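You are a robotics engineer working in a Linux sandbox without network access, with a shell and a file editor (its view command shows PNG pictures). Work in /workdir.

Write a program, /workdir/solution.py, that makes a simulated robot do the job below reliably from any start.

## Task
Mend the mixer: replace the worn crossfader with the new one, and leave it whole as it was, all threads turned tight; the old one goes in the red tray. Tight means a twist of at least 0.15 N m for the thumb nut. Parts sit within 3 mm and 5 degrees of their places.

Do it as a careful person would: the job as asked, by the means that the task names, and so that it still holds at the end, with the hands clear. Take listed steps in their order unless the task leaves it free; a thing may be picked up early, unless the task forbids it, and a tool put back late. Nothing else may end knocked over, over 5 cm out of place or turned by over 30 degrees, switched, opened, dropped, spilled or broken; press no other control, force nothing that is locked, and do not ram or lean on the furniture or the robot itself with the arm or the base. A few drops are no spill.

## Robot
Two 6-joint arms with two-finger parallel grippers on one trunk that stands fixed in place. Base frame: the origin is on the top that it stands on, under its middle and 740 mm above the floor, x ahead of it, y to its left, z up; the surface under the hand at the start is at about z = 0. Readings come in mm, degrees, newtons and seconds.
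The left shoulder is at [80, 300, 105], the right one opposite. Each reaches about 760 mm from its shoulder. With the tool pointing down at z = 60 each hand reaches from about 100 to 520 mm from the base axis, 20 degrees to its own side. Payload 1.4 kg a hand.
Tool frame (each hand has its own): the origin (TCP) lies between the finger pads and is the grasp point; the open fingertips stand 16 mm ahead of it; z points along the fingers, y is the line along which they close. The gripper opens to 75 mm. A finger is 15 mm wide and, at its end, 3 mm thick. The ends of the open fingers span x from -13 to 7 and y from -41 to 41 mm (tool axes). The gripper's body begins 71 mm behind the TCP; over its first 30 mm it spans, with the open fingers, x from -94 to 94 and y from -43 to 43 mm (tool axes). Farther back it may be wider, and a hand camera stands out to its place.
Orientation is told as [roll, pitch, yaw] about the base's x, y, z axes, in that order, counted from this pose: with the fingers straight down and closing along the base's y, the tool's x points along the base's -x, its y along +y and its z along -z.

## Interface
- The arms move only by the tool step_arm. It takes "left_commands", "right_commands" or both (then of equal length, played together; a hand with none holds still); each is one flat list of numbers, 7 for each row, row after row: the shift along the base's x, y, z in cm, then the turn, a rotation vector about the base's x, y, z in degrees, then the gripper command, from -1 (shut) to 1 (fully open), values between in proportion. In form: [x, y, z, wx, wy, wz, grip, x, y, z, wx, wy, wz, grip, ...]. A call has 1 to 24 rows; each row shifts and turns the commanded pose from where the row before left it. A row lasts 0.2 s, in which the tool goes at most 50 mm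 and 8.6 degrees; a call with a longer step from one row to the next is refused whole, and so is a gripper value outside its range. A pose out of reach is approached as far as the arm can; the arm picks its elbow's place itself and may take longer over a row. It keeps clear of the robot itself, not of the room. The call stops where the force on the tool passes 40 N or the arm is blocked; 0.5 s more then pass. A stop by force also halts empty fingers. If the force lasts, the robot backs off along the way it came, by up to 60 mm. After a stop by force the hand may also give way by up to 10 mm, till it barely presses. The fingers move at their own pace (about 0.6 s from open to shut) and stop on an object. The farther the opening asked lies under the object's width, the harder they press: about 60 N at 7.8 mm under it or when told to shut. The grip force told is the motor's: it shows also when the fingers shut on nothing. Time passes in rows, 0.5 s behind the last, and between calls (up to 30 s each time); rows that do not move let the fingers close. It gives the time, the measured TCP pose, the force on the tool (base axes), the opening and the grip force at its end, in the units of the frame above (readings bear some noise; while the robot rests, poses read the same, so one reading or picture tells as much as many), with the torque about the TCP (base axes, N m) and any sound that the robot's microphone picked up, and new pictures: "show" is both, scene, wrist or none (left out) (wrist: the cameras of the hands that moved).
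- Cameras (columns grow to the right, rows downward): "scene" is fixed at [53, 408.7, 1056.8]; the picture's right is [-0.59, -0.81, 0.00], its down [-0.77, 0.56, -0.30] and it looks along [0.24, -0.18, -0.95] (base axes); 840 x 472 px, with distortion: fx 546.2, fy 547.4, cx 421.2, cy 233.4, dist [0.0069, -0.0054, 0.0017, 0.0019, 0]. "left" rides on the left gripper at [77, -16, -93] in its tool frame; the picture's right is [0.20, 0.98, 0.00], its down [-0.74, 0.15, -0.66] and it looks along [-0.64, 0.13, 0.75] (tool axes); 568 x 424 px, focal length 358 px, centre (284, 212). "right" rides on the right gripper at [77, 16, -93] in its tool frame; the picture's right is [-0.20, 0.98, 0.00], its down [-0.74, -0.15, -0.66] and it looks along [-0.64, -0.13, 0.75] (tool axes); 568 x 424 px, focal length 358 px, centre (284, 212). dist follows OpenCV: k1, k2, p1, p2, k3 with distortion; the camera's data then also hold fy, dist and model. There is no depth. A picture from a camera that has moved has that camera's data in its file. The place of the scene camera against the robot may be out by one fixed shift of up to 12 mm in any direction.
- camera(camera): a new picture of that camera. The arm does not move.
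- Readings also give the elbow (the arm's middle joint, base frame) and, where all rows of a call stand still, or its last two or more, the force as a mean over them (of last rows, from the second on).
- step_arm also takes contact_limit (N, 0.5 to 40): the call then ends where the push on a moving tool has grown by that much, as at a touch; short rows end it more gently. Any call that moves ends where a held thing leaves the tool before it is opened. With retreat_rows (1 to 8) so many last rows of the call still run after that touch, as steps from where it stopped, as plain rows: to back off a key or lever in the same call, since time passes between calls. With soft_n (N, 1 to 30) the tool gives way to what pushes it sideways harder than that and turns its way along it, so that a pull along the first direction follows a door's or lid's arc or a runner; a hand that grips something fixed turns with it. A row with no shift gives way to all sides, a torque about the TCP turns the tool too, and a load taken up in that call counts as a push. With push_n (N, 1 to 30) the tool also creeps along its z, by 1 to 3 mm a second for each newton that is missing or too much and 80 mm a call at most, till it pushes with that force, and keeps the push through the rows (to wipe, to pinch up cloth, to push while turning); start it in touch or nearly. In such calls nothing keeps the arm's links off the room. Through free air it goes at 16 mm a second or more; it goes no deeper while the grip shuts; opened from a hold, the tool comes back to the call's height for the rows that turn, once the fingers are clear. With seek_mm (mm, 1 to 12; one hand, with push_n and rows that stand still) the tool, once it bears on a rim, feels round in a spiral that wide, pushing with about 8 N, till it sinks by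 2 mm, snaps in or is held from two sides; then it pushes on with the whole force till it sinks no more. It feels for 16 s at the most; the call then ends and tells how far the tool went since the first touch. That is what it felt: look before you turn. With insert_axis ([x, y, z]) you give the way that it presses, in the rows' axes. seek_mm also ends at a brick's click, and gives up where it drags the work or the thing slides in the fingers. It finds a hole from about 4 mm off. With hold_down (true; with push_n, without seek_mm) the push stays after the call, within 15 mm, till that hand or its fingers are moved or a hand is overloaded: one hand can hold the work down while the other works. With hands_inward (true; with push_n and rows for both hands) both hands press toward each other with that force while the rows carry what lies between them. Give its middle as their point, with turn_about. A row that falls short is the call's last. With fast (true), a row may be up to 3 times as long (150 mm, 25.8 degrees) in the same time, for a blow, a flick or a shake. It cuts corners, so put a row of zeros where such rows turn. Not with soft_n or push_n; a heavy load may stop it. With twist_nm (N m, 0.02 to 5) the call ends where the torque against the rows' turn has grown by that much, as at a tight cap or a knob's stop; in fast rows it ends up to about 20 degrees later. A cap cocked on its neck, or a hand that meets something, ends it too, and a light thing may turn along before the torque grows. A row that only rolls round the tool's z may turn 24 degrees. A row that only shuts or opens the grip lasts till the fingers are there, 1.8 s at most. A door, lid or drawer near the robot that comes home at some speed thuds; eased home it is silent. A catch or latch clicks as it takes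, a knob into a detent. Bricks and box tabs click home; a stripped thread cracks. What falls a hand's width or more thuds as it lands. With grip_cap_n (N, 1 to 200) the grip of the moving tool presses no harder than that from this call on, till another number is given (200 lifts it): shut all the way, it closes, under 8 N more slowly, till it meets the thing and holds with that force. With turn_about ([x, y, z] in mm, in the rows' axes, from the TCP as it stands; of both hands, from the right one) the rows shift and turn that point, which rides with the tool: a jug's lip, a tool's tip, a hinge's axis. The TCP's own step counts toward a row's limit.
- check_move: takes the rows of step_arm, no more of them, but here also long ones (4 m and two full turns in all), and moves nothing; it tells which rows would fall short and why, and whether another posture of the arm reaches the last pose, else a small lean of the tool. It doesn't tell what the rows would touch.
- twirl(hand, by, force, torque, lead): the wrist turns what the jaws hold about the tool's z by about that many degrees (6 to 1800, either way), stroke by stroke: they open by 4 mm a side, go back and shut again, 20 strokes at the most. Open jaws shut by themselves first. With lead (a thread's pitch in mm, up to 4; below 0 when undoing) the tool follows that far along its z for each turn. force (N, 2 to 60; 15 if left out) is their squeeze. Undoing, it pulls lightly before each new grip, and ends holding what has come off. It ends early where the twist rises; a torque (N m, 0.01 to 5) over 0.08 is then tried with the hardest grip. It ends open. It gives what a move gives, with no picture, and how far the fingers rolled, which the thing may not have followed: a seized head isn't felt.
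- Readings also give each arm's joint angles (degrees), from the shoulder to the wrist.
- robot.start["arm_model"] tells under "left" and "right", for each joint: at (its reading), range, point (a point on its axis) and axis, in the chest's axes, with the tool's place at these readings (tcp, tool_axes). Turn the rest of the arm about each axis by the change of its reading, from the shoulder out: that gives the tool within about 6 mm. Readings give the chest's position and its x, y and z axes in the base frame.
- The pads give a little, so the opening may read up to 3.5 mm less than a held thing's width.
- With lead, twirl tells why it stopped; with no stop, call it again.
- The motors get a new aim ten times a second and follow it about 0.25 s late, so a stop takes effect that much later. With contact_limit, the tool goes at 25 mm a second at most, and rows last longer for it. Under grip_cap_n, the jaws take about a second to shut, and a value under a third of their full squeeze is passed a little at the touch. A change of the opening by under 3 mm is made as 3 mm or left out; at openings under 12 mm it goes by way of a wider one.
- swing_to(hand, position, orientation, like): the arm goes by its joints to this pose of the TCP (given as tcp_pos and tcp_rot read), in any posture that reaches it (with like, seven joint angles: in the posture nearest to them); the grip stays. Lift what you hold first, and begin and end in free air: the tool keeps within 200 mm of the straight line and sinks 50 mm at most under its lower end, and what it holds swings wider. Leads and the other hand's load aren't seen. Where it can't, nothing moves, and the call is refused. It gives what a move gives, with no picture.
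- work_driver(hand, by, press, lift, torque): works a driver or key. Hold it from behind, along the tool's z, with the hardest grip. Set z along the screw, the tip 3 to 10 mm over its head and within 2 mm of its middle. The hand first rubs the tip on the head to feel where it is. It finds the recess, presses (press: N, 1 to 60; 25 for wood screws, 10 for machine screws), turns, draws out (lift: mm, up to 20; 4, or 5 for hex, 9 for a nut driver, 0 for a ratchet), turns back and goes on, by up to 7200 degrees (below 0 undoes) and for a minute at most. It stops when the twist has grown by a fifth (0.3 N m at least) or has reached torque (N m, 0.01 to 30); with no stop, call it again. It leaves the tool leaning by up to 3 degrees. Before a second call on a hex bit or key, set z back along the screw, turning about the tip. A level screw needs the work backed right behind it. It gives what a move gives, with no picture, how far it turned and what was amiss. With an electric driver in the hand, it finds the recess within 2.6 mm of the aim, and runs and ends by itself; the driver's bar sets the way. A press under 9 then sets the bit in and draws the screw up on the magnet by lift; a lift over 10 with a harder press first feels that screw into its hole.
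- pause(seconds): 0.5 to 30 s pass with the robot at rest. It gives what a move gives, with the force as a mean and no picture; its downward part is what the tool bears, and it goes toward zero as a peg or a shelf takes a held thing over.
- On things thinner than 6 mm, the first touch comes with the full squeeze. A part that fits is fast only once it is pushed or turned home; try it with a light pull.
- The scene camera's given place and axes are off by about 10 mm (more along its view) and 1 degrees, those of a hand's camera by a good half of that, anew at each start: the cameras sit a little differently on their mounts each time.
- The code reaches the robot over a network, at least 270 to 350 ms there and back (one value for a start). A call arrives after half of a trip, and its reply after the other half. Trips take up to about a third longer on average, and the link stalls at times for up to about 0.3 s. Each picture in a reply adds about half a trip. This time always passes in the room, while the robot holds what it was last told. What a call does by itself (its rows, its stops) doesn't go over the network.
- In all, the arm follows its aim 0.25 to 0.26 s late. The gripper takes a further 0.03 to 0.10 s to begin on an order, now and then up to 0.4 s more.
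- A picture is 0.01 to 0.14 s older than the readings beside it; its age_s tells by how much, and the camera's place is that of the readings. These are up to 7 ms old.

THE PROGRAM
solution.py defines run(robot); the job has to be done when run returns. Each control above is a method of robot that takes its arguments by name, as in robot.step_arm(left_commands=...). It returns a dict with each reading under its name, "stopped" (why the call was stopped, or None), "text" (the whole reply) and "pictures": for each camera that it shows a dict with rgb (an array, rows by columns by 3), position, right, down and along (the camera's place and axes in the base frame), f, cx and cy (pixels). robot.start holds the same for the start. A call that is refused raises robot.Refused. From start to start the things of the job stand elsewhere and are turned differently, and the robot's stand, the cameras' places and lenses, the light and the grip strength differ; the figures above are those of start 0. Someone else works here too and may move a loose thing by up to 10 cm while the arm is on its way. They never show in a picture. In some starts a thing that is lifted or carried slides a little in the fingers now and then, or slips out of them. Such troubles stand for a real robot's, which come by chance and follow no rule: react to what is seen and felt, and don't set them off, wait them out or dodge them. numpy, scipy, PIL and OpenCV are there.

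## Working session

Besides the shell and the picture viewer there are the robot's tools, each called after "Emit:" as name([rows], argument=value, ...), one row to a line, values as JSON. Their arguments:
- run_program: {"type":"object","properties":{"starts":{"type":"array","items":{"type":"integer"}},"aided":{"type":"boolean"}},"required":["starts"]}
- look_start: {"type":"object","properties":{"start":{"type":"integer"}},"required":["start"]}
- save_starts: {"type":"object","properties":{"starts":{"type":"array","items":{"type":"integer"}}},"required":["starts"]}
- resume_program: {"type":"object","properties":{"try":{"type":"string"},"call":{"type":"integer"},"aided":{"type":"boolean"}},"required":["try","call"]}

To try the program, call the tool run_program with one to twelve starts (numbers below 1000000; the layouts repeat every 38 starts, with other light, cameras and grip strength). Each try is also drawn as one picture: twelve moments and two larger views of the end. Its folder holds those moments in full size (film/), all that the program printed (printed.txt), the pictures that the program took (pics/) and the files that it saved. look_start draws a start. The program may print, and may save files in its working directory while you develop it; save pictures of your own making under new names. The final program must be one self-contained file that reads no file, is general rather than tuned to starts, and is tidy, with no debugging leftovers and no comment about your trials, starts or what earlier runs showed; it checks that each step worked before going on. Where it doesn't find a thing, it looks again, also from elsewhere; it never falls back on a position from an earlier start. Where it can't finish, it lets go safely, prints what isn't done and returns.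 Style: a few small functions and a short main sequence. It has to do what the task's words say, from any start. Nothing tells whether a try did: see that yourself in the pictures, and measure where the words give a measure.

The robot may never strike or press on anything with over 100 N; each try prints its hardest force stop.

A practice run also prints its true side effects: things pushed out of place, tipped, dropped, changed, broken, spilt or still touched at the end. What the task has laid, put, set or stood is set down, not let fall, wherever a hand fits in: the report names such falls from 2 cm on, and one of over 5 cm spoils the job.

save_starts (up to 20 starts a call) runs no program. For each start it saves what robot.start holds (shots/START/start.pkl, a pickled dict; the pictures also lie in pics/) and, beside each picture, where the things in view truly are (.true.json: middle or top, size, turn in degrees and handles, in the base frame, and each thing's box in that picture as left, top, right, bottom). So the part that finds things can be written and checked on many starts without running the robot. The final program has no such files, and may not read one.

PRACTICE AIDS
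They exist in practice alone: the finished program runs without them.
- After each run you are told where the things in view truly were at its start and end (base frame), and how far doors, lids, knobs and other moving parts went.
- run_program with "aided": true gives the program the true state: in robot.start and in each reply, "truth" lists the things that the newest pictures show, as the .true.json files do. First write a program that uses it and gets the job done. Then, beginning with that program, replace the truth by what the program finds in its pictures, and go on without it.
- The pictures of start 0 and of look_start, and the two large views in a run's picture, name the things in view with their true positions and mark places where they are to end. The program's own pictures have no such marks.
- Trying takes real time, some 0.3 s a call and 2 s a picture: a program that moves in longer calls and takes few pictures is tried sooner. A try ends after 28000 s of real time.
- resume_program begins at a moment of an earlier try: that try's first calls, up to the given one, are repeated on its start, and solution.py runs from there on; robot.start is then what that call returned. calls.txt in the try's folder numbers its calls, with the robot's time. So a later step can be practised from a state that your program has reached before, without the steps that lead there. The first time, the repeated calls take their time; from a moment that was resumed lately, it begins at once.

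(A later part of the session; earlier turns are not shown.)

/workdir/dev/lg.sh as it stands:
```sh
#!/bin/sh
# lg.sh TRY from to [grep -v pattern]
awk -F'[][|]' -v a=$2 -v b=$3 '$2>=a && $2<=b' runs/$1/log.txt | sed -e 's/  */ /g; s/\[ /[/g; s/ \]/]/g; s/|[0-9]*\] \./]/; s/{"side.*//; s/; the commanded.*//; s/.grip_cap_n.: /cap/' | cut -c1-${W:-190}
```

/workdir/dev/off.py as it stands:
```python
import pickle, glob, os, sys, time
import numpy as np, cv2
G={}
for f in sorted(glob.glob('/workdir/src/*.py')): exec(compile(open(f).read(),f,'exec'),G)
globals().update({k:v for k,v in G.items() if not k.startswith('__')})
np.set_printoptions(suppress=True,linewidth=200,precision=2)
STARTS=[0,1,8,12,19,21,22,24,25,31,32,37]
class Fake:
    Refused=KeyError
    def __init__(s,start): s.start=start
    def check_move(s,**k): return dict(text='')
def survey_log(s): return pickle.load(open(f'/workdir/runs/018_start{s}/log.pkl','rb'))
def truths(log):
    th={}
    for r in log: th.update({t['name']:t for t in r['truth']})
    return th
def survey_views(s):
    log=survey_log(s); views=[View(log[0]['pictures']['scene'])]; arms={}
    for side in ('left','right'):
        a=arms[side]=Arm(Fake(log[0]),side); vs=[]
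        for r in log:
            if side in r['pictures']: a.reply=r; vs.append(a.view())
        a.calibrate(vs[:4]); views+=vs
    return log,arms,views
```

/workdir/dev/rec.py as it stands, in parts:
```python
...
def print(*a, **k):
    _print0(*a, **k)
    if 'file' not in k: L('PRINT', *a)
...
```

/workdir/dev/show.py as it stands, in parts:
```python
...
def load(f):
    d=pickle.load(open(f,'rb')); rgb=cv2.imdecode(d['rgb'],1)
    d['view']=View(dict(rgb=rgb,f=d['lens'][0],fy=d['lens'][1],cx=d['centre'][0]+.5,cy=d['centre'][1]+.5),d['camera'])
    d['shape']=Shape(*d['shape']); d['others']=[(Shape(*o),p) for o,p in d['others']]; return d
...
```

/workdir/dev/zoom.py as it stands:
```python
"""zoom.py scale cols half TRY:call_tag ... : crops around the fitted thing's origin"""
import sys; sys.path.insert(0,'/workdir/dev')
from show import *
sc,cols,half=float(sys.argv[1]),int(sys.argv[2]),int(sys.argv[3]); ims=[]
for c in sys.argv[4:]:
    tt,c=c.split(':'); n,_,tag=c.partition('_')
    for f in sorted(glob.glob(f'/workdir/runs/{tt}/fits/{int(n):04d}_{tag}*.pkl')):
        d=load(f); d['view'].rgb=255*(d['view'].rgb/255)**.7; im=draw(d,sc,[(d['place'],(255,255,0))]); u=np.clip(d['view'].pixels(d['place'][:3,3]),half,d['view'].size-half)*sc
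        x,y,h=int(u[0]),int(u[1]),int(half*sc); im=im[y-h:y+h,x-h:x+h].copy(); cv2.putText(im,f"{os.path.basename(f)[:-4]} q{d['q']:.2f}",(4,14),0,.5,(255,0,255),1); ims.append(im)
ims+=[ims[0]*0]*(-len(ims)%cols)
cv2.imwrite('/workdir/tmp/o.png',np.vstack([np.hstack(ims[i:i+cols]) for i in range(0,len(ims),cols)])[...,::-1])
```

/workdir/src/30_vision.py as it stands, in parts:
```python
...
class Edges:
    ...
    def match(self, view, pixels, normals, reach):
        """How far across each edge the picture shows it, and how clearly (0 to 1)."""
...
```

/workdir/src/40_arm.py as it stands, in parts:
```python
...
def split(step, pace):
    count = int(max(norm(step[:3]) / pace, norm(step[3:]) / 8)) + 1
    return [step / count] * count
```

```bash
cd /workdir && W=165 sh dev/lg.sh 028_start12 423 470
```

```text
[423] l 6 d [0. 0. 50.] [0. 0. 0.] -> [340.4 345.5 117.8] [2.8 0.1 -38.] gap 29.7 F [-0.5 0. -1.] Tz -0.04 PIC 
[423|1252] STEP 10 screw_on left nut 
[425|1252] plan left nut w23.4 lean0 to [298.1 374.8 62.8] roll -100->-19
[427] l 24 d [86.8 91.2 54.8] [-8. -11.1 124.7] -> [428.2 435. 176.5] [-7.4 -5.2 87.4] gap 41.6 F [2. 1.6 2.8] Tz -0.01 
[428] l 23 d [32.5 88.7 -92.9] [-10.4 2.6 47.1] -> [462.8 523.8 84.3] [-1. -0.3 135.] gap 41.6 F [0. 1.1 0.1] Tz 0.01 PIC 
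[428|1265] find left nut 1 None
[428|1265] track left nut True q=0.35 moved [-0.9 0.5 0.6 0.1 -0. 0.] merit=0.76 miss [-3.8 2.2 -85.9]
[428|1265] locate left nut at [459. 526. -1.6] up [-0. -0. 1.] hd 135 truth [([462.0, 519.0, 8.0], -90.0)]
[429] l 14 d [-4.2 2.2 -38.9] [-0.9 -0. 0.1] -> [456.7 524.7 43.2] [0.1 0.3 134.9] gap 41.6 F [0. -0.6 0.3] Tz -0.01 PIC 
[429|1269] track left nut True q=0.47 moved [0.8 -2.4 -1.4 0.1 0.1 0.] merit=0.88 miss [3.1 -1.1 -46.2]
[430] l 13 d [3. -1.1 -24.2] [0.4 -0.3 0.2] -> [460.2 523.6 18.7] [-0.6 0.1 135.2] gap 41.6 F [-0.6 0.4 0.8] Tz 0.03 PIC 
[430|1273] track left nut True q=0.25 moved [-0.2 -1.2 -0.9 0.1 -0. 0.] merit=0.96 miss [-0.5 -1.2 -22.6]
[431] l 11 d [-0.7 -1.3 -0.6] [-0.2 0. -0.1] -> [459.4 522.3 19.3] [-0.5 0.4 135.] gap 41.6 F [0.9 -0.8 -0.5] Tz -0.02 PIC 
[431|1276] track left nut True q=0.25 moved [-1. 1.4 -1.1 -0. -0.1 -0.] merit=0.96 miss [-0.7 1.5 -24.3]
[432] l 11 d [-0.9 1.4 -2.3] [0. 0.1 0.1] -> [458.4 524.7 15.8] [-0.4 0.3 134.9] gap 41.6 F [-0.7 -0.2 -0.5] Tz -0.02 PIC 
[432|1279] track left nut True q=0.24 moved [-1.3 0.4 -0.7 0. -0.1 0.] merit=0.96 miss [-1. -0.5 -21.5]
[433] l 11 d [-1.2 -0.6 0.5] [0. -0.1 0.2] -> [456.8 524. 16.3] [-0.4 0.2 135.3] gap 41.6 F [0.7 0.1 0.2] Tz -0.03 PIC 
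[433|1283] track left nut True q=0.33 moved [-0.1 -0.4 -1.1 0. -0. 0.] merit=0.95 miss [0.6 -0.2 -23.1]
[434] l 1 d [0. 0. 0.] [0. 0. 0.] -> [456.8 523.7 16.2] [-0.4 0.2 135.2] gap 22.4 F [-0.7 -0.5 -0.5] Tz -0.03 {cap200} 
[435] l 5 d [0. 0. 45.] [-0. 0. 0.] -> [455.4 522.7 56.] [0.2 0.1 135.2] gap 22.4 F [-0.1 0. -1.7] Tz 0.0 
[436|1286] plan left nut w23.4 lean0 to [298.1 374.8 62.8] roll -100->-19
[438] l 24 d [-156. -148.7 79.5] [7.1 2.7 -98.3] -> [300.2 374.3 140.8] [1.2 -3.3 36.7] gap 22.1 F [2.2 0.1 0.9] Tz 0.03 
[439] l 8 d [-1.4 -0.5 0.4] [0.6 1. 0.5] -> [298.6 374.7 141.6] [1.8 -3. 37.2] gap 22.1 F [-0.6 0.4 -0.7] Tz -0.03 PIC 
[439|1295] inspect left nut q=0.81 moved [-1.5 -1. 1.2 0.4 -0. 0.]
[439|1295] track left nut True q=0.67 moved [-2.9 4.4 -4.6 0.3 1.1 -0.2] merit=0.88 miss [-1.3 0.1 -21.8]
[440] l 12 d [-1.6 1.4 -22.6] [0.6 1.3 -0.3] -> [297.2 375.7 119.4] [3.1 -2.3 36.7] gap 22.1 F [0.7 0.3 0.] Tz -0.02 PIC 
[440|1299] track left nut True q=0.71 moved [0.5 -1.2 -0. -0.1 -0. -0.1] merit=0.85 miss [-1.8 0.4 -21.8]
[440|1299] inspect left nut q=0.71 moved [-0.2 0.2 -0.2 0. 0.7 0.]
[441] l 11 d [-1. -1.3 -9.] [0.2 -0.8 -0.1] -> [297.5 373.9 109.9] [2.6 -3. 36.5] gap 22.1 F [0.4 -0.7 0.2] Tz 0.02 PIC 
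[441|1302] track left nut True q=0.71 moved [-0.1 0.1 0.1 -0. 0. 0.3] merit=0.85 miss [-0.5 1.5 -23.2]
[441|1302] inspect left nut q=0.61 moved [-0.3 0. -0.1 0.2 0.3 0.]
[442] l 11 d [-1.3 1.5 -9.5] [0. 0.5 0.5] -> [295.4 375.8 101.1] [3.1 -2.6 36.9] gap 22.1 F [-1.2 0.5 -0.8] Tz -0.02 PIC 
[442|1306] track left nut True q=0.69 moved [-0.1 -0.8 -0.2 -0. 0.1 -0.] merit=0.83 miss [-0.7 1.4 -23.2]
[442|1306] inspect left nut q=0.66 moved [-0.4 -0.2 0.1 0.2 0.2 0.]
[443] l 11 d [0.9 -1. -1.1] [-0.2 0.1 0.] -> [296.9 375.5 100.] [3. -2.7 37.1] gap 22.1 F [0.1 0.2 0.] Tz 0.0 PIC 
[443|1309] track left nut True q=0.69 moved [0.4 -0.3 0.1 0.1 -0.1 0.] merit=0.83 miss [-0.8 1.3 -23.]
[443|1309] inspect left nut q=0.69 moved [-0.3 -0. -0.1 0.2 0.3 0.]
[444] l 11 d [-0.4 -1.3 0.3] [-0. 0. -0.2] -> [295.6 373.9 99.7] [3. -2.4 36.9] gap 22.1 F [-0.3 0.5 -0.3] Tz 0.02 PIC 
[444|1313] track left nut True q=0.70 moved [-0.3 0.1 0. -0.1 0.1 -0.1] merit=0.84 miss [-0.8 1.3 -23.1]
[444|1313] inspect left nut q=0.72 moved [-0.3 -0. -0. 0.2 0.4 0.]
[445] l 11 d [0.7 0.5 0.6] [0.1 -0.2 -0.1] -> [296.9 374.5 100.8] [2.8 -2.6 36.8] gap 22.1 F [-1.2 -0.2 -0.2] Tz 0.01 PIC 
[445|1316] track left nut True q=0.71 moved [-0.1 0.2 0. -0. -0.1 0.1] merit=0.84 miss [-0.7 1.3 -23.1]
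[445|1316] inspect left nut q=0.70 moved [-0.1 0.2 -0.3 0.1 0.5 0.]
[446] l 5 d [0. 0. -8.] [0. 0. 0.] -> [296.5 373.9 93.7] [2.8 -2.7 36.7] gap 22.1 F [1.7 1.1 0.2] Tz -0.05 
[447] l 20 d [-0. 0. 0.] [0. 0. 0.] -> [295.8 373.3 92.6] [2.9 -2.4 36.8] gap 22.1 F [-0.8 0.4 -0.7] Tz -0.02 
[448] l 3 d [0. 0. -8.8] [0. 0. 0.] -> [296.8 373.6 92.2] [2.7 -3.1 36.9] gap 22.1 F [1.3 1.1 6.6] Tz -0.01 
[449] l 1 d [0. 0. 0.] [0. 0. 0.] -> [297.3 373.9 87.2] [2.8 -3.1 36.9] gap 41.2 F [-0.5 0.5 1.4] Tz -0.01 
[450] l 6 d [0. 0. 50.] [0. 0. -0.] -> [295.3 373.6 129.8] [3. -2.5 36.9] gap 41.2 F [-0.4 -0.5 -0.2] Tz 0.01 PIC 
[452|1328] plan left nut w23.4 lean0 to [295.4 377.3 58.3] roll -19->-18
[454] l 15 d [0.2 1.7 16.6] [0.1 0.3 0.1] -> [296.9 376. 150.5] [3.1 -2.5 36.9] gap 41.2 F [-0.4 0.7 -1.4] Tz -0.02 PIC 
[454|1334] track left nut True q=0.61 moved [-0. 2.8 -0.5 -0. -0.2 -0.2] merit=0.85 miss [-1.5 3.7 -86.6]
[455] l 14 d [-1.6 0.5 -39.7] [-0. -0. -0.1] -> [295.7 375.9 111.6] [3. -2.4 37.] gap 41.2 F [-0.7 0. 0.2] Tz 0.0 PIC 
[455|1338] track left nut True q=0.62 moved [0.1 -2.2 0.3 -0.1 0.2 0.1] merit=0.79 miss [-0.2 1.6 -47.4]
[456] l 13 d [-0.1 0.1 -25.5] [0.1 0.2 -0.1] -> [294.8 376.6 85.9] [3.4 -2.4 36.7] gap 41.2 F [-0.4 -0.3 0.4] Tz -0.02 PIC 
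[456|1341] track left nut True q=0.60 moved [0.2 -1.8 -0.1 0. -0.1 -0.] merit=0.77 miss [0.9 -0.9 -21.8]
[457] l 11 d [0.9 -2.4 0.1] [-0.2 -0.2 0.1] -> [296.1 375.3 85.5] [3. -2.6 36.8] gap 41.2 F [0.3 0.2 0.] Tz -0.01 PIC 
[457|1345] track left nut True q=0.62 moved [0. 0.3 0.2 0. 0. 0.1] merit=0.77 miss [-0.4 0.7 -21.2]
[458] l 18 d [-0.4 -0.8 0.7] [-0.6 9.4 -134.6] -> [296.6 372.5 85.3] [-1. 3.6 -97.7] gap 41.2 F [0.7 0.4 -0.1] Tz 0.0 
[459] l 11 d [-0.9 2. 0.9] [0.2 -0.5 -0.4] -> [295. 374.5 85.4] [-0.7 4. -98.5] gap 41.2 F [0.5 0.9 0.6] Tz 0.0 PIC 
[459|1352] track left nut True q=0.55 moved [2.6 0. 4.6 -0.1 -1.8 -0.2] merit=0.71 miss [3.1 1.5 -16.6]
[460] l 11 d [2.5 0.1 5.4] [-0.2 -1.9 0.3] -> [297. 375.3 91.4] [1. 3.9 -98.2] gap 41.2 F [2.1 -0.8 1.5] Tz -0.01 PIC 
[460|1356] track left nut True q=0.58 moved [-0.2 1.7 0.2 -0.1 0.1 0.3] merit=0.70 miss [1. 2.5 -22.4]
[461] l 19 d [-1.2 -1.2 -7.] [-2.2 -8.3 134.5] -> [296.6 374.6 85.1] [3.2 -2.3 36.] gap 41.2 F [-0.2 -0.6 0.1] Tz -0.02 
[462] l 21 d [1.2 1.2 6.6] [2.2 8.3 -134.5] -> [298.2 375.1 90.5] [1.3 4.3 -97.4] gap 5.3 F [2.2 0.8 -1.1] Tz 0.0 {cap25, 'twist_nm': 0.2} 
[463] l 19 d [-1.2 -1.2 -7.] [-2.2 -8.3 134.5] -> [297.2 372.5 85.1] [3.3 -2.5 36.1] gap 41.2 F [-0.4 0.5 0.7] Tz -0.03 
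[464] l 21 d [1.2 1.2 6.6] [2.2 8.3 -134.5] -> [298.5 375.6 89.8] [1. 4.3 -97.7] gap 5.3 F [2.1 0.8 0.2] Tz 0.04 {cap25, 'twist_nm': 0.2} 
[465] l 19 d [-1.2 -1.2 -7.] [-2.2 -8.3 134.5] -> [296.5 373.5 84.7] [3.2 -2.5 36.3] gap 41.2 F [0.2 0.9 -0.5] Tz -0.05 
[466] l 21 d [1.2 1.2 6.6] [2.2 8.3 -134.5] -> [298.3 375.9 89.9] [0.8 4.1 -97.6] gap 5.3 F [1.3 0.6 -0.6] Tz 0.01 {cap25, 'twist_nm': 0.2} 
[467] l 19 d [-1.2 -1.2 -7.] [-2.2 -8.3 134.5] -> [297.6 373.6 85.2] [3.3 -2.6 36.1] gap 41.2 F [3. 1.9 0.3] Tz 0.01 
[468] l 21 d [1.2 1.2 6.6] [2.2 8.3 -134.5] -> [298.5 375.8 90.2] [0.9 4.4 -97.5] gap 5.3 F [2. -0.2 -2.4] Tz 0.05 {cap25, 'twist_nm': 0.2} 
[469] l 19 d [-1.2 -1.2 -7.] [-2.2 -8.3 134.5] -> [297.3 373.3 84.1] [3.2 -2.6 36.] gap 41.2 F [2.9 1.5 1.] Tz 0.0 
[470] l 21 d [1.2 1.2 6.6] [2.2 8.3 -134.5] -> [298.3 376.5 89.6] [0.8 4.1 -97.6] gap 5.3 F [1.5 -0.3 -2.6] Tz 0.05 {cap25, 'twist_nm': 0.2} 
```

```bash
cd /workdir && W=165 sh dev/lg.sh 028_start0 225 256 | cut -c1-150; python3 dev/show.py 028_start12 0.9 3 221_t 242_t 255_t 433_t 445_i 457_t
```

```text
[225] l 11 d [-0.5 0.2 0.4] [-0.6 0.3 -0.6] -> [249. 105.1 82.4] [0.1 0.4 -100.1] gap 41.6 F [-0.7 0.1 -0.9] Tz 0.0 PIC 
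[225|652] track right nut True q=0.66 moved [1.7 0.9 1.3 -0.3 0. -0.] merit=0.90 miss [1.5 1.2 -21.5]
[226] l 11 d [1.5 1. 0.5] [-0. 0.3 0.5] -> [249.8 106.2 82.4] [-0.2 0.4 -99.7] gap 41.6 F [-0.2 0.1 -0.2] Tz -0.01 PIC 
[226|655] track right nut True q=0.67 moved [-0.3 -0.1 0.2 0. -0. -0.] merit=0.89 miss [0.4 -0.1 -21.3]
[227] l 19 d [-1.3 -2. -0.6] [0.3 -1. 134.7] -> [249. 104.5 81.] [1. -0.6 34.7] gap 23.0 F [2.6 -1.5 0.8] Tz -0.07 {cap200} 
[228] l 19 d [1.3 2. 1.] [-0.3 1. -134.7] -> [249.7 105.5 83.6] [-0.4 0.6 -99.1] gap 41.0 F [0.5 -1. 1.3] Tz 0.02 
[229] l 19 d [-1.3 -2. -0.6] [0.3 -1. 134.7] -> [249.1 104.8 82.5] [1. -0.4 34.9] gap 22.4 F [1.3 -2.4 0.3] Tz -0.08 {cap200} 
[230] l 19 d [1.3 2. 1.] [-0.3 1. -134.7] -> [250.8 104.9 86.9] [-0.1 0.5 -99.3] gap 41.3 F [1.8 -1.2 -0.5] Tz 0.02 
[231] l 19 d [-1.3 -2. -0.6] [0.3 -1. 134.7] -> [249.7 105.2 85.1] [1.2 -0.7 34.] gap 23.0 F [-1. 0.7 1.2] Tz -0.01 {cap200} 
[232] l 19 d [1.3 2. 1.] [-0.3 1. -134.7] -> [250.8 104.7 87.9] [-0.2 0.5 -99.1] gap 41.0 F [0.7 -0.7 1.9] Tz 0.04 
[233] l 19 d [-1.3 -2. -0.6] [0.3 -1. 134.7] -> [249.1 104.7 86.7] [1. -0.8 34.5] gap 22.5 F [2.6 -1. 0.2] Tz -0.09 {cap200} 
[234] l 19 d [1.3 2. 1.] [-0.3 1. -134.7] -> [250.5 104.3 89.7] [-0.1 0.5 -99.2] gap 41.5 F [1.2 -1.3 0.4] Tz 0.03 
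[235] l 19 d [-1.3 -2. -0.6] [0.3 -1. 134.7] -> [249.7 105.2 88.3] [0.9 -0.7 34.6] gap 22.9 F [1.9 -2.6 0.7] Tz -0.04 {cap200} 
[236] l 19 d [1.3 2. 1.] [-0.3 1. -134.7] -> [250.1 105.7 91.7] [-0.3 0.5 -99.2] gap 41.9 F [1.7 -1.6 1.3] Tz 0.04 
[237] l 19 d [-1.3 -2. -0.6] [0.3 -1. 134.7] -> [248.5 104.7 90.] [1.1 -0.7 34.5] gap 22.8 F [3.4 -0.2 1.1] Tz -0.06 {cap200} 
[238] l 19 d [1.3 2. 1.] [-0.3 1. -134.7] -> [250.6 104.8 93.9] [-0.1 0.4 -99.3] gap 41.7 F [1.2 -0.3 1.4] Tz 0.03 
[239] l 19 d [-1.3 -2. -0.6] [0.3 -1. 134.7] -> [249.6 105.5 92.5] [1. -0.8 34.5] gap 22.8 F [2.1 -0.7 1.1] Tz -0.06 {cap200} 
[240] l 19 d [1.3 2. 1.] [-0.3 1. -134.7] -> [250.9 105.3 95.3] [-0.3 0.4 -99.1] gap 41.9 F [1. -1.2 0.2] Tz 0.04 
[241] l 19 d [-1.3 -2. -0.6] [0.3 -1. 134.7] -> [249.5 105.1 93.5] [1. -0.7 34.8] gap 22.8 F [3.2 -0.6 2.] Tz -0.08 {cap200} 
[242] l 19 d [1.3 2. 1.] [-0.3 1. -134.7] -> [250.2 105.6 97.4] [-0.2 0.4 -99.3] gap 41.9 F [1.3 -1.7 0.4] Tz 0.03 
[243] l 19 d [-1.3 -2. -0.6] [0.3 -1. 134.7] -> [249. 105. 95.5] [0.9 -0.4 34.6] gap 22.1 F [0.9 -1.2 2.6] Tz -0.07 {cap200} 
[244] l 19 d [1.3 2. 1.] [-0.3 1. -134.7] -> [250.6 105.2 98.3] [-0.3 0.5 -99.] gap 41.1 F [1.1 -0.6 0.5] Tz 0.03 
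[245] l 19 d [-1.3 -2. -0.6] [0.3 -1. 134.7] -> [249.4 103.2 98.3] [0.7 -0.1 34.8] gap 0.0 F [1.7 -1.4 1.3] Tz 0.01 {cap200} 
[245|749] PRINT unscrew right nut: the fingers lost the right nut; trying again
[246] l 2 d [0.9 -1. 13.1] [-0.2 0.7 -0.2] -> [248.6 103.3 109.9] [0.8 0.3 34.8] gap 0.0 F [-0.5 0.1 -0.5] Tz -0.03 
[247] l 1 d [0. 0. 0.] [0. 0. 0.] -> [248.7 102.4 110.8] [0.7 0.4 34.8] gap 41.1 F [-0.4 0.3 -0.6] Tz -0.02 
[248] l 6 d [0. 0. 50.] [0. 0. -0.] -> [249.3 102.9 161.7] [0.4 0.3 34.8] gap 41.1 F [-1.7 1.4 -0.8] Tz -0.01 PIC 
[250|753] plan right nut w23.4 lean0 to [340. 500. 0.] roll -72->-92
[252] l 15 d [1. 3.1 -14.8] [0.2 -0.4 0.6] -> [250.6 105.5 147.8] [0.7 0.1 35.6] gap 41.1 F [-0.4 -0.9 0.2] Tz 0.0 PIC 
[252|764] track right nut True q=0.74 moved [-1.1 1.3 -1.7 0.5 0. 0.] merit=0.91 miss [-1.4 1.9 -84.7]
[253] l 14 d [-1.3 1.1 -37.7] [0.4 -0.4 -0.2] -> [250. 106.7 109.6] [0.9 -0.6 35.4] gap 41.1 F [0.5 0.1 0.6] Tz -0.02 PIC 
[253|768] track right nut True q=0.65 moved [-0.5 -1.8 -0.1 0.3 -0.1 -0.2] merit=0.80 miss [-1.3 -1.1 -46.6]
[254] l 13 d [-1.3 -1.6 -24.6] [0.1 -0. -0.2] -> [248.2 105.8 84.7] [0.9 -0.8 35.1] gap 41.1 F [-0.6 -0.2 0.8] Tz -0.02 PIC 
[254|772] track right nut True q=0.55 moved [-0.2 -0.8 0.5 -0.5 0.1 0.1] merit=0.75 miss [0.3 -1. -21.2]
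[255] l 11 d [0.3 -1.2 0.8] [-0.5 0.2 0.3] -> [248.8 105.2 85.3] [0.8 -0.1 35.4] gap 41.1 F [-0.7 1.2 -0.7] Tz -0.01 PIC 
[255|776] track right nut True q=0.56 moved [0.4 0.6 -0.1 -0.1 0. 0.1] merit=0.74 miss [0. 0.2 -21.9]
[256] l 18 d [0.1 -0. 0.1] [0.4 0.9 -134.9] -> [249.4 104.6 85.4] [0.2 1. -99.3] gap 41.1 F [0.8 -1.4 0.5] Tz 0.01 
```

View /workdir/tmp/o.png

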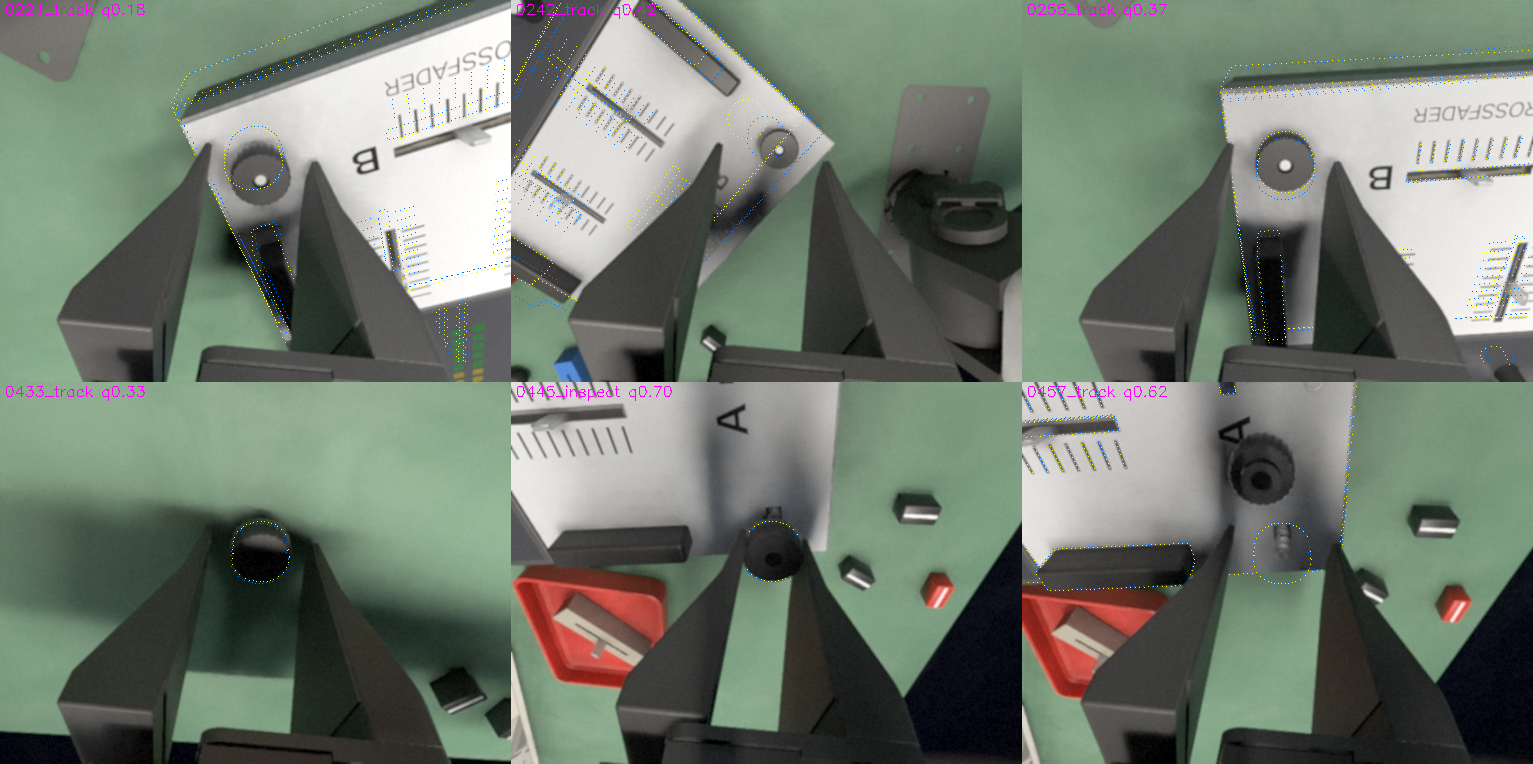

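```bash
cd /workdir && ls runs/028_start0 | grep -v ck; grep -E "^ *(227|228|229)\b" runs/028_start0/calls.txt | cut -c1-700; for s in 0 1 12 24 37; do for st in 4 5; do awk -v st=$st '/STEP/{on=($3==st)} on && / 19 d /' runs/028_start$s/log.txt | sed -e 's/  */ /g; s/\[ /[/g' | awk -v s=$s 'NR%8==1||NR==2{if(NR<=2) printf "(dz %s) ", $9; if(NR%8==1) printf "%s ", $16} END{print " start " s}'; done; done
```

```text
calls.txt
film
film.png
finds
fits
log.txt
pics
printed.txt
solution.py
227 660.6 s step_arm
228 665.5 s step_arm
229 670.4 s step_arm
(dz [1.3) [1.1 (dz [-1.3) [1.1 [1.3 [1.1 [0.7  start 0
(dz [0.3) ] (dz ]) [0.9 [0.9 [-0.3 [-0.2  start 0
(dz [-6.) ] (dz [6.) [-1.7 [-1.7 [-1.8 [-2.  start 1
(dz ]) 88.4] (dz [1.8) 89.9] 91.2] 92.1] [-4.1  start 1
(dz [-1.3) [3.2 (dz [1.3) [3.1 [3.5 [3.2 [3.3  start 12
(dz [-1.3) 138.7] (dz [3.8) [2.4 [2.6 [2.7 [2.8  start 12
(dz [7.7) [2.3 (dz [-7.7) [2.3 [2.5 [2.3 82.7]  start 24
(dz [7.7) [2.8 (dz [-7.7) [3. [2.8 [3.2 [3.  start 24
(dz [-4.7) [-2.8 (dz [4.7) [-2.7 [-2.9 [-2.8 [-3.  start 37
(dz [-4.6) [-2.2 (dz [4.6) [-2.4 [-2.3 [-2.1 95.2]  start 37
```

```bash
cd /workdir && cat > tmp/q2.py <<'EOF'
import sys,re,numpy as np
np.set_printoptions(suppress=True,precision=1,linewidth=200)
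for s in (0,1,12,24,37):
    step=-1; out={}
    for l in open(f'/workdir/runs/028_start{s}/log.txt'):
        if 'STEP' in l: step=int(l.split()[2])
        if step in (4,5) and ' 19 d ' in l and 'grip_cap' not in l:
            v=[np.array(x.split(),float) for x in re.findall(r'\[([-\d. ]+)\]',l)]
            out.setdefault(step,[]).append((v[0],v[2]))
    for k,o in out.items():
        P=np.array([p for d,p in o[:9]]); print(s,k,'return stroke',o[0][0],'drift per cycle',np.polyfit(np.arange(len(P)),P,1)[0])
EOF
python3 tmp/q2.py
```

```text
0 4 return stroke [ 3.1  3.  -0.3] drift per cycle [-0.1 -0.1  0.1]
0 5 return stroke [1.3 2.  1. ] drift per cycle [0.  0.  1.8]
1 4 return stroke [-0.3 -2.6  3.5] drift per cycle [-0.   0.   0.1]
1 5 return stroke [-9.8 -5.2 -3.6] drift per cycle [ 0.  -0.   0.3]
12 4 return stroke [1.9 0.2 4.1] drift per cycle [-0.1  0.  -0.1]
12 5 return stroke [-41.5 -24.2 -11.8] drift per cycle [ 0.3 -0.6 -3.7]
24 4 return stroke [ 3.5  4.1 -1.8] drift per cycle [-0.1  0.1 -0. ]
24 5 return stroke [3.5 4.9 2.6] drift per cycle [-0.  -0.1  0.8]
37 4 return stroke [-2.7 14.  -0.9] drift per cycle [0.  0.1 0.6]
37 5 return stroke [-8.7 17.   0.2] drift per cycle [-0.  -0.   0.6]
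```

```bash
cd /workdir; W=170 sh dev/lg.sh 028_start31 19 94 | grep -v " check " | grep -vE "^\[[0-9]+\] [lr] 1 d"; W=150 sh dev/lg.sh 028_start0 392 415 | grep -vE "^\[[0-9]+\] [lr] "
```

```text
[19] l 8 d [-0.7 1.6 1.1] [1.2 -0.1 0.4] -> [180.7 170.1 150.7] [0.1 -0.2 -48.2] gap 75.0 F [1. -0.2 -0.5] Tz 0.0 PIC 
[19|79] find mixer 1 (array([244.6, 16. , 3.9]), 174)
[19|79] locate mixer at [244.6 16. 3.9] up [-0. 0. 1.] hd 174 truth [([240.0, 23.0, 38.0], 172.0)]
[19|79] SURVEY left [('mixer', array([244.6, 16.]), 174), ('red tray', array([475.4, 128.3]), 18), ('new crossfader', array([8.5, -148.]), -72)]
[19|79] STEP 0 stand_up new crossfader 
[55|79] plan new crossfader w21.4 lean20 to [302.8 269.4 10.] roll -22->-19
[58] l 24 d [-156.6 -327.9 -72.3] [-16.3 -7.5 -25.2] -> [23.1 -157. 76.1] [-0.7 -18.8 -73.] gap 39.0 F [-0.5 -4.3 0.5] Tz -0.01 
[59] l 8 d [-1.4 1.9 -1.6] [0.7 -0.7 0.6] -> [22.7 -156.8 77.9] [-0.3 -18.6 -72.7] gap 39.0 F [0.2 0.3 0.1] Tz 0.01 PIC 
[59|124] find new crossfader 1 (array([-4.7, -158.1, 15.1]), -72)
[59|124] locate new crossfader at [-4.7 -158.1 15.1] up [0. -1. 0.] hd -72 truth [([25.0, -137.0, 10.0], 107.0)]
[60] l 13 d [-16.3 -0.4 -29.2] [-1.8 -1.2 1.] -> [7.1 -156.4 46.5] [0.3 -20.5 -71.7] gap 39.0 F [-0.2 -1.3 -0.4] Tz 0.0 PIC 
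[60|128] track new crossfader True q=0.49 moved [-1.7 2.6 1.7 -1.5 0. 0.] merit=0.76 miss [-13.5 0.9 -29.7]
[61] l 12 d [0.4 -6.3 -19.3] [-1.7 -0. -0.2] -> [6.8 -163.4 28.4] [-0.3 -22.3 -71.9] gap 39.0 F [0.3 -1.3 0.4] Tz -0.03 PIC 
[61|132] track new crossfader True q=0.47 moved [-0.4 0.3 0.4 -1. 0.6 0.1] merit=0.76 miss [-13.6 8.2 -11.3]
[62] l 11 d [0.5 1.2 -0.9] [-0.8 0.5 0.3] -> [6.5 -162.1 27.1] [-1.3 -22.8 -71.4] gap 39.0 F [0.3 -0.2 0.3] Tz -0.02 PIC 
[62|135] track new crossfader True q=0.45 moved [0.6 0.3 0.6 -0.3 0.1 0.2] merit=0.75 miss [-12.7 7.2 -9.4]
[63] l 11 d [1.4 0.3 1.] [-0.3 -0.1 0.3] -> [8.4 -160.8 27.8] [-1.1 -22.8 -70.8] gap 39.0 F [0. 1.4 -0.1] Tz -0.03 PIC 
[63|138] track new crossfader True q=0.45 moved [-0. -0.2 -0.1 0. 0.1 -0.1] merit=0.75 miss [-14.6 5.6 -10.2]
[64] l 11 d [-0.5 -1.2 0.2] [-0.3 0.2 -0.4] -> [7.4 -162.5 30.1] [-1.4 -23.1 -71.3] gap 39.0 F [0.3 1.1 -0.5] Tz -0.02 PIC 
[64|142] track new crossfader True q=0.47 moved [0.2 -0.6 -0.4 0. 0.2 -0.2] merit=0.76 miss [-13.5 6.7 -12.9]
[66] l 5 d [0. 0. 45.] [0. 0. -0.] -> [7.9 -161.7 68.3] [-1.1 -22.5 -71.5] gap 21.1 F [0.7 1.3 -2.4] Tz 0.03 
[68|145] plan new crossfader w21.4 lean20 to [302.8 269.4 10.] roll -24->-19
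[71] l 24 d [325.2 314.6 80.] [1.6 0.8 64.] -> [332.8 151.9 151.9] [-0.5 -21.2 -7.5] gap 21.1 F [1.9 -1.3 1.1] Tz -0.02 
[72] l 18 d [-22.3 130. -75.8] [0.2 0.6 22.9] -> [310.5 282. 77.6] [-0.3 -20.9 15.4] gap 21.1 F [0.1 0.4 -0.6] Tz -0.02 PIC 
[72|157] inspect new crossfader q=0.30 moved [3.4 0.7 2.9 1.6 -2.5 0.3]
[73] l 13 d [0.4 0.9 -37.] [0.1 0.8 -0.3] -> [311.6 282.8 40.] [0. -20.2 14.9] gap 21.0 F [-1.4 0. 0.2] Tz -0.01 
[81] l 6 d [0. 0. 50.] [0. -0. -0.] -> [315.6 283. 67.3] [-0.3 -20.9 14.7] gap 39.0 F [-0.6 -0.7 -0.6] Tz -0.05 PIC 
[81|170] track new crossfader False q=0.47 moved [-1.6 -1.4 1.1 0.2 -0.1 -0.4] merit=0.14 miss [-5.2 -13.3 -56.2]
[81|170] find new crossfader 1 None
[81|170] track new crossfader False q=0.46 moved [-1.9 -1.5 1.5 0.3 0.1 -0.2] merit=0.14 miss [-5.2 -13.3 -56.2]
[83] l 20 d [-114.4 -0.1 82.7] [-0.8 21.1 -21.2] -> [201.7 283.3 153.7] [0. -0.5 -6.6] gap 75.0 F [-0.3 0.7 -1.3] Tz 0.03 PIC 
[83|176] find new crossfader 1 (array([311.8, 274.1, 11.5]), 14)
[83|176] locate new crossfader at [311.8 274.1 11.5] up [0. -1. -0.] hd 14 truth [([303.0, 288.0, 10.0], -167.0)]
[87|176] plan new crossfader w7.8 lean37 to [360. 260. 1.4] roll -65->7
[89] l 24 d [80.6 8.7 5.8] [-31.6 20. 89.] -> [280.3 290.4 159.5] [-8.2 30.2 83.] gap 26.2 F [0.3 -0.5 -0.7] Tz -0.04 
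[90] l 18 d [19.6 21. -77.8] [-7. 4.8 15.7] -> [302.7 312.8 82.] [-2.3 37. 102.5] gap 26.2 F [0.1 0. 0.] Tz 0.02 PIC 
[90|209] find new crossfader 1 (array([298. , 297.3, 5.3]), -166)
[90|209] locate new crossfader at [298. 297.3 5.3] up [-0. 1. -0.] hd 14 truth [([303.0, 288.0, 10.0], -167.0)]
[90|209] PRINT Moving the new crossfader: there is no way to move the new crossfader.
[92] l 6 d [0. 0. 50.] [-0. 0. -0.] -> [302.3 312.2 129.9] [-1.9 37.2 102.7] gap 26.2 F [-0.2 0.8 0.] Tz -0.02 PIC 
[92|213] PRINT Moving the new crossfader: there is no way to move the new crossfader.
[94] l 5 d [0. 0. 40.] [-0. -0. -0.] -> [302.6 312.3 168.] [-1.7 37.3 102.8] gap 26.2 F [-0.6 0. -0.5] Tz 0.02 PIC 
[94|232] PRINT Moving the new crossfader: there is no way to move the new crossfader.
[393|1126] plan left nut w23.4 lean10 to [410. 166.5 63.8] roll 5->-40
[396|1136] find left nut 1 None
[396|1136] track left nut True q=0.23 moved [0. -0.2 -0.6 0.1 0. -0.] merit=0.94 miss [1.6 1.3 -86.1]
[396|1136] locate left nut at [258.6 438.6 -3.1] up [-0. -0. 1.] hd -150 truth [([260.0, 438.0, 8.0], -19.0)]
[397|1141] track left nut True q=0.23 moved [0.9 0.4 0.2 0. 0. -0.] merit=0.96 miss [7.5 4.4 -46.2]
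[398|1144] track left nut False q=0.16 moved [0.5 0.2 0.3 0. -0. -0.] merit=0.98 miss [2.2 1.1 -21.2]
[398|1144] PRINT screw_on left nut: the left nut is not where it was; trying again
[402|1148] plan left nut w23.4 lean10 to [410. 166.5 63.8] roll 5->-40
[404|1154] find left nut 1 None
[404|1154] track left nut True q=0.27 moved [-0.5 0.3 -1.3 0. 0. -0.] merit=0.94 miss [1.1 1.2 -85.5]
[404|1154] locate left nut at [259. 439.2 -4.2] up [-0. -0. 1.] hd -150 truth [([260.0, 438.0, 8.0], -19.0)]
[405|1158] track left nut True q=0.21 moved [1.1 -0.1 0.7 0.1 0. 0.] merit=0.97 miss [7. 4.8 -45.7]
[406|1162] track left nut False q=0.16 moved [0.3 0.4 0.6 -0. -0. -0.] merit=0.97 miss [2.8 1.3 -21.3]
[406|1162] PRINT screw_on left nut: the left nut is not where it was; trying again
[410|1165] plan left nut w23.4 lean10 to [410. 166.5 63.8] roll 5->-40
[412|1172] find left nut 1 None
[412|1172] track left nut False q=0.21 moved [-1.5 0.5 -0.2 0. 0. -0.] merit=0.95 miss [-0.1 -0.5 -84.1]
[415|1179] find left nut 1 (array([252.1, 436.7, 0.8]), 96)
[415|1179] locate left nut at [252.1 436.7 0.8] up [-0. -0. 1.] hd -144 truth [([260.0, 438.0, 8.0], -19.0)]
```

View /workdir/runs/028_start31/film.png

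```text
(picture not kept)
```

```bash
cd /workdir && for s in 0 1 12 24 37 31; do grep -E "\] find " runs/028_start$s/log.txt | sed -e 's/^\[[0-9|]*\] find //; s/ [0-9]* (array.*/ ok/; s/ [0-9]* None/ NONE/; s/left //; s/right //'; done | sort | uniq -c; python3 dev/zoom.py 2.5 6 52 028_start0:396_t 028_start0:397_t 028_start0:398_t 028_start0:215_t 028_start12:428_t 028_start12:430_t 028_start12:211_t 028_start12:304_t 028_start24:212_t 028_start24:270_t 028_start37:251_t 028_start37:309_t 028_start1:277_t 028_start1:435_t 028_start1:209_i 028_start12:439_i 028_start31:81_t 028_start1:340_t
```

```text
      2 cap ok
      1 face plate NONE
      4 face plate ok
     12 mixer ok
      6 new crossfader NONE
     29 new crossfader ok
      4 nut NONE
      7 nut ok
      1 red cap ok
     12 red tray ok
```

View /workdir/tmp/o.png

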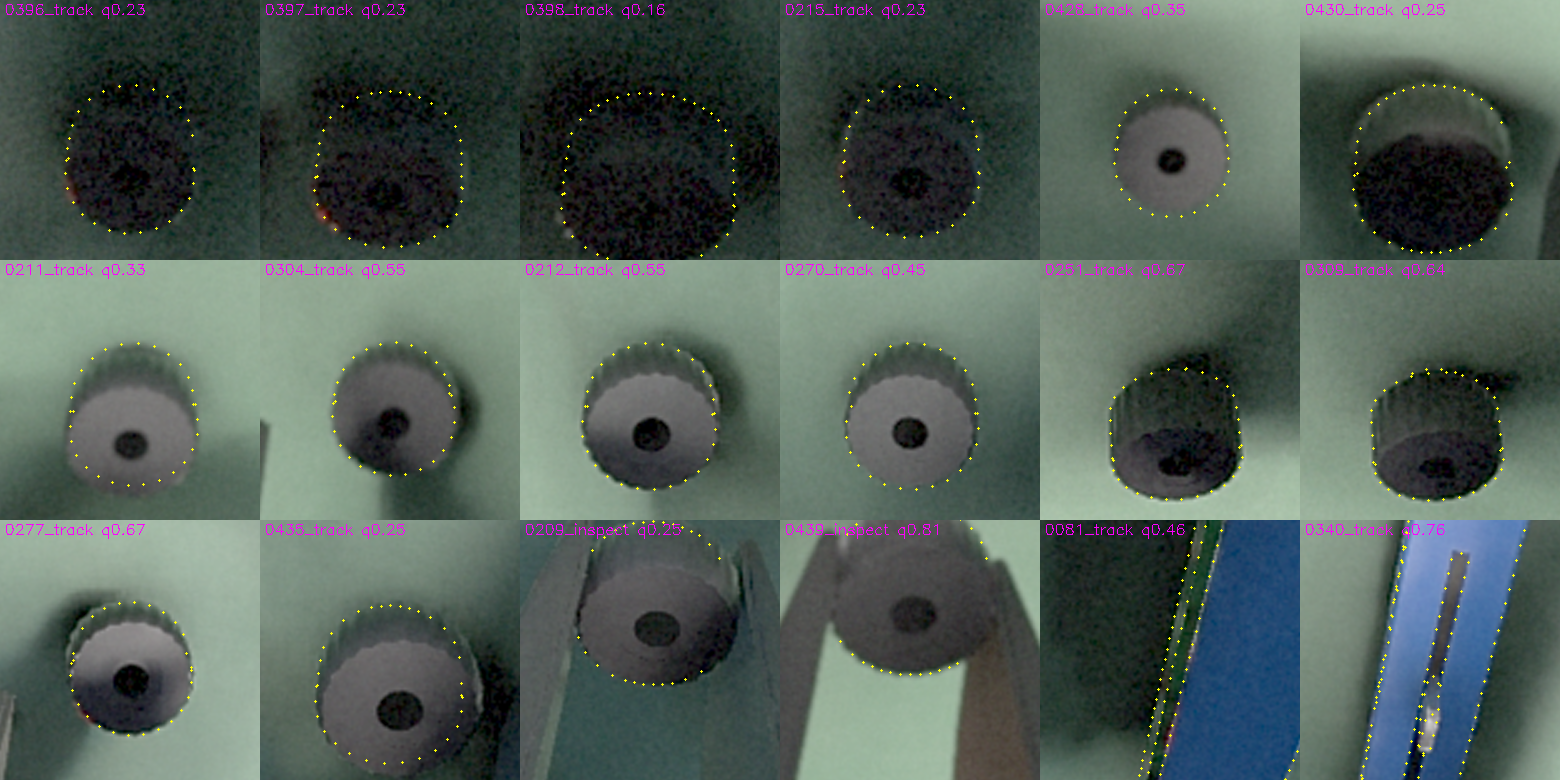

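```bash
cd /workdir && cat > tmp/q3.py <<'EOF'
import sys,re,glob,numpy as np,collections,pickle
np.set_printoptions(suppress=True,precision=2,linewidth=200)
D=collections.defaultdict(list); idx=[]
for t in sys.argv[1:]:
    step=-1
    for l in open(f'/workdir/runs/{t}/log.txt'):
        if 'STEP' in l: step=int(l.split()[2])
        m=re.match(r'\[(\d+)\|\d+\] (track|inspect) (.*?) (True |False )?q=([\d.]+)(?:.*merit=([\d.]+))?',l)
        if m:
            c=int(m[1]); name=re.sub('left |right ','',m[3]); kind=m[2]
            if kind=='track':
                d=pickle.load(open(f'/workdir/runs/{t}/fits/{c:04d}_track.pkl','rb'))
                kind='mixer at' if len(d['shape'][0])>100 else 'loose'
            idx.append((t,c,kind,name,step)); D[kind,name].append((float(m[5]),float(m[6] or 1)))
for k,v in sorted(D.items()):
    v=np.array(v); print(k,len(v),'q',np.percentile(v[:,0],[0,10,50,90]),'merit',np.percentile(v[:,1],[0,10,50,90]))
pickle.dump(idx,open('/workdir/tmp/idx.pkl','wb'))
EOF
python3 tmp/q3.py 028_start0 028_start1 028_start12 028_start24 028_start31 028_start37 027_start0 027_start1 027_start12 027_start24 027_start37 025_start0 026_start0; cat dev/refind.py
```

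```text
('inspect', 'cap') 66 q [0.   0.33 0.52 0.69] merit [1. 1. 1. 1.]
('inspect', 'face plate') 404 q [0.32 0.33 0.65 0.89] merit [1. 1. 1. 1.]
('inspect', 'new crossfader') 50 q [0.2  0.51 0.61 0.73] merit [1. 1. 1. 1.]
('inspect', 'nut') 40 q [0.25 0.45 0.71 0.94] merit [1. 1. 1. 1.]
('inspect', 'red cap') 36 q [0.21 0.56 0.69 0.83] merit [1. 1. 1. 1.]
('inspect', 'worn crossfader') 6 q [0.55 0.55 0.59 0.67] merit [1. 1. 1. 1.]
('loose', 'cap') 28 q [0.31 0.36 0.55 0.69] merit [0.56 0.74 0.85 0.91]
('loose', 'face plate') 24 q [0.4  0.55 0.82 0.9 ] merit [0.73 0.73 0.9  0.94]
('loose', 'new crossfader') 110 q [0.01 0.33 0.54 0.65] merit [0.   0.33 0.88 0.92]
('loose', 'nut') 52 q [0.16 0.22 0.3  0.55] merit [0.67 0.77 0.89 0.96]
('loose', 'red cap') 14 q [0.33 0.36 0.54 0.81] merit [0.76 0.77 0.84 0.94]
('loose', 'worn crossfader') 5 q [0.76 0.76 0.77 0.82] merit [0.59 0.67 0.8  0.83]
('mixer at', 'cap') 140 q [0.35 0.67 0.74 0.79] merit [0.89 0.91 0.96 0.97]
('mixer at', 'face plate') 407 q [0.03 0.1  0.74 0.78] merit [0.08 0.41 0.86 0.88]
('mixer at', 'new crossfader') 33 q [0.55 0.57 0.61 0.66] merit [0.71 0.71 0.73 0.86]
('mixer at', 'nut') 376 q [0.18 0.53 0.6  0.72] merit [0.66 0.68 0.76 0.9 ]
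('mixer at', 'red cap') 63 q [0.52 0.52 0.61 0.77] merit [0.87 0.89 0.93 0.95]
('mixer at', 'worn crossfader') 20 q [0.53 0.54 0.59 0.67] merit [0.69 0.72 0.74 0.84]
import sys; sys.path.insert(0,'/workdir/dev')
from off import *
def load_find(f):
    d=pickle.load(open(f,'rb')); sh=lambda l:[(Shape(*o),p) for o,p in l]
    d['views']=[View(dict(rgb=cv2.imdecode(v['rgb'],1),f=v['lens'][0],fy=v['lens'][1],cx=v['centre'][0]+.5,cy=v['centre'][1]+.5),v['camera'],sh(v['hand'])) for v in d['views']]
    m=Mixer(); al={t.name:t for t in [m,red_tray(),crossfader('new crossfader',BLUE,BLUE),*m.parts]}
    if d['name']=='mixer': m.parts=[al[n] for n in d['parts']]
    d['thing']=al[d['name']]; d['others']=sh(d['others']); return d
def explain(d,top=8):
    th=d['thing']; shape=th.shape
    found=[(score,place,view) for view in d['views'] for score,place in sightings(view,th,d['others'],d['middle'],d['radius'])]
    for sc,place,view in sorted(found,key=lambda e:-e[0])[:top]:
        t=f"  v{d['views'].index(view)} s{sc:.2f} {place[:3,3]} {heading(place):.0f}"
        for search in (24,8):
            place,q=fit(view,shape,place,doubt(place,20,7,1.5,7),view.hand+d['others'],search); t+=f" -> {place[:3,3]} {heading(place):.0f} q{q:.2f}"
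        print(t,f"m{merit(view,shape,place,d['others']):.2f}")
if __name__=='__main__':
    for f in sys.argv[1:]:
        d=load_find(f); print(f,'old',None if d['old'] is None else (d['old'][:3,3],round(heading(d['old'])))); explain(d)
    v=d['views'][-1]; cv2.imwrite('/workdir/tmp/o.png',np.hstack([v.rgb,np.array(TINTS)[v.tints.argmax(0)]]).astype(np.uint8)[...,::-1])
```

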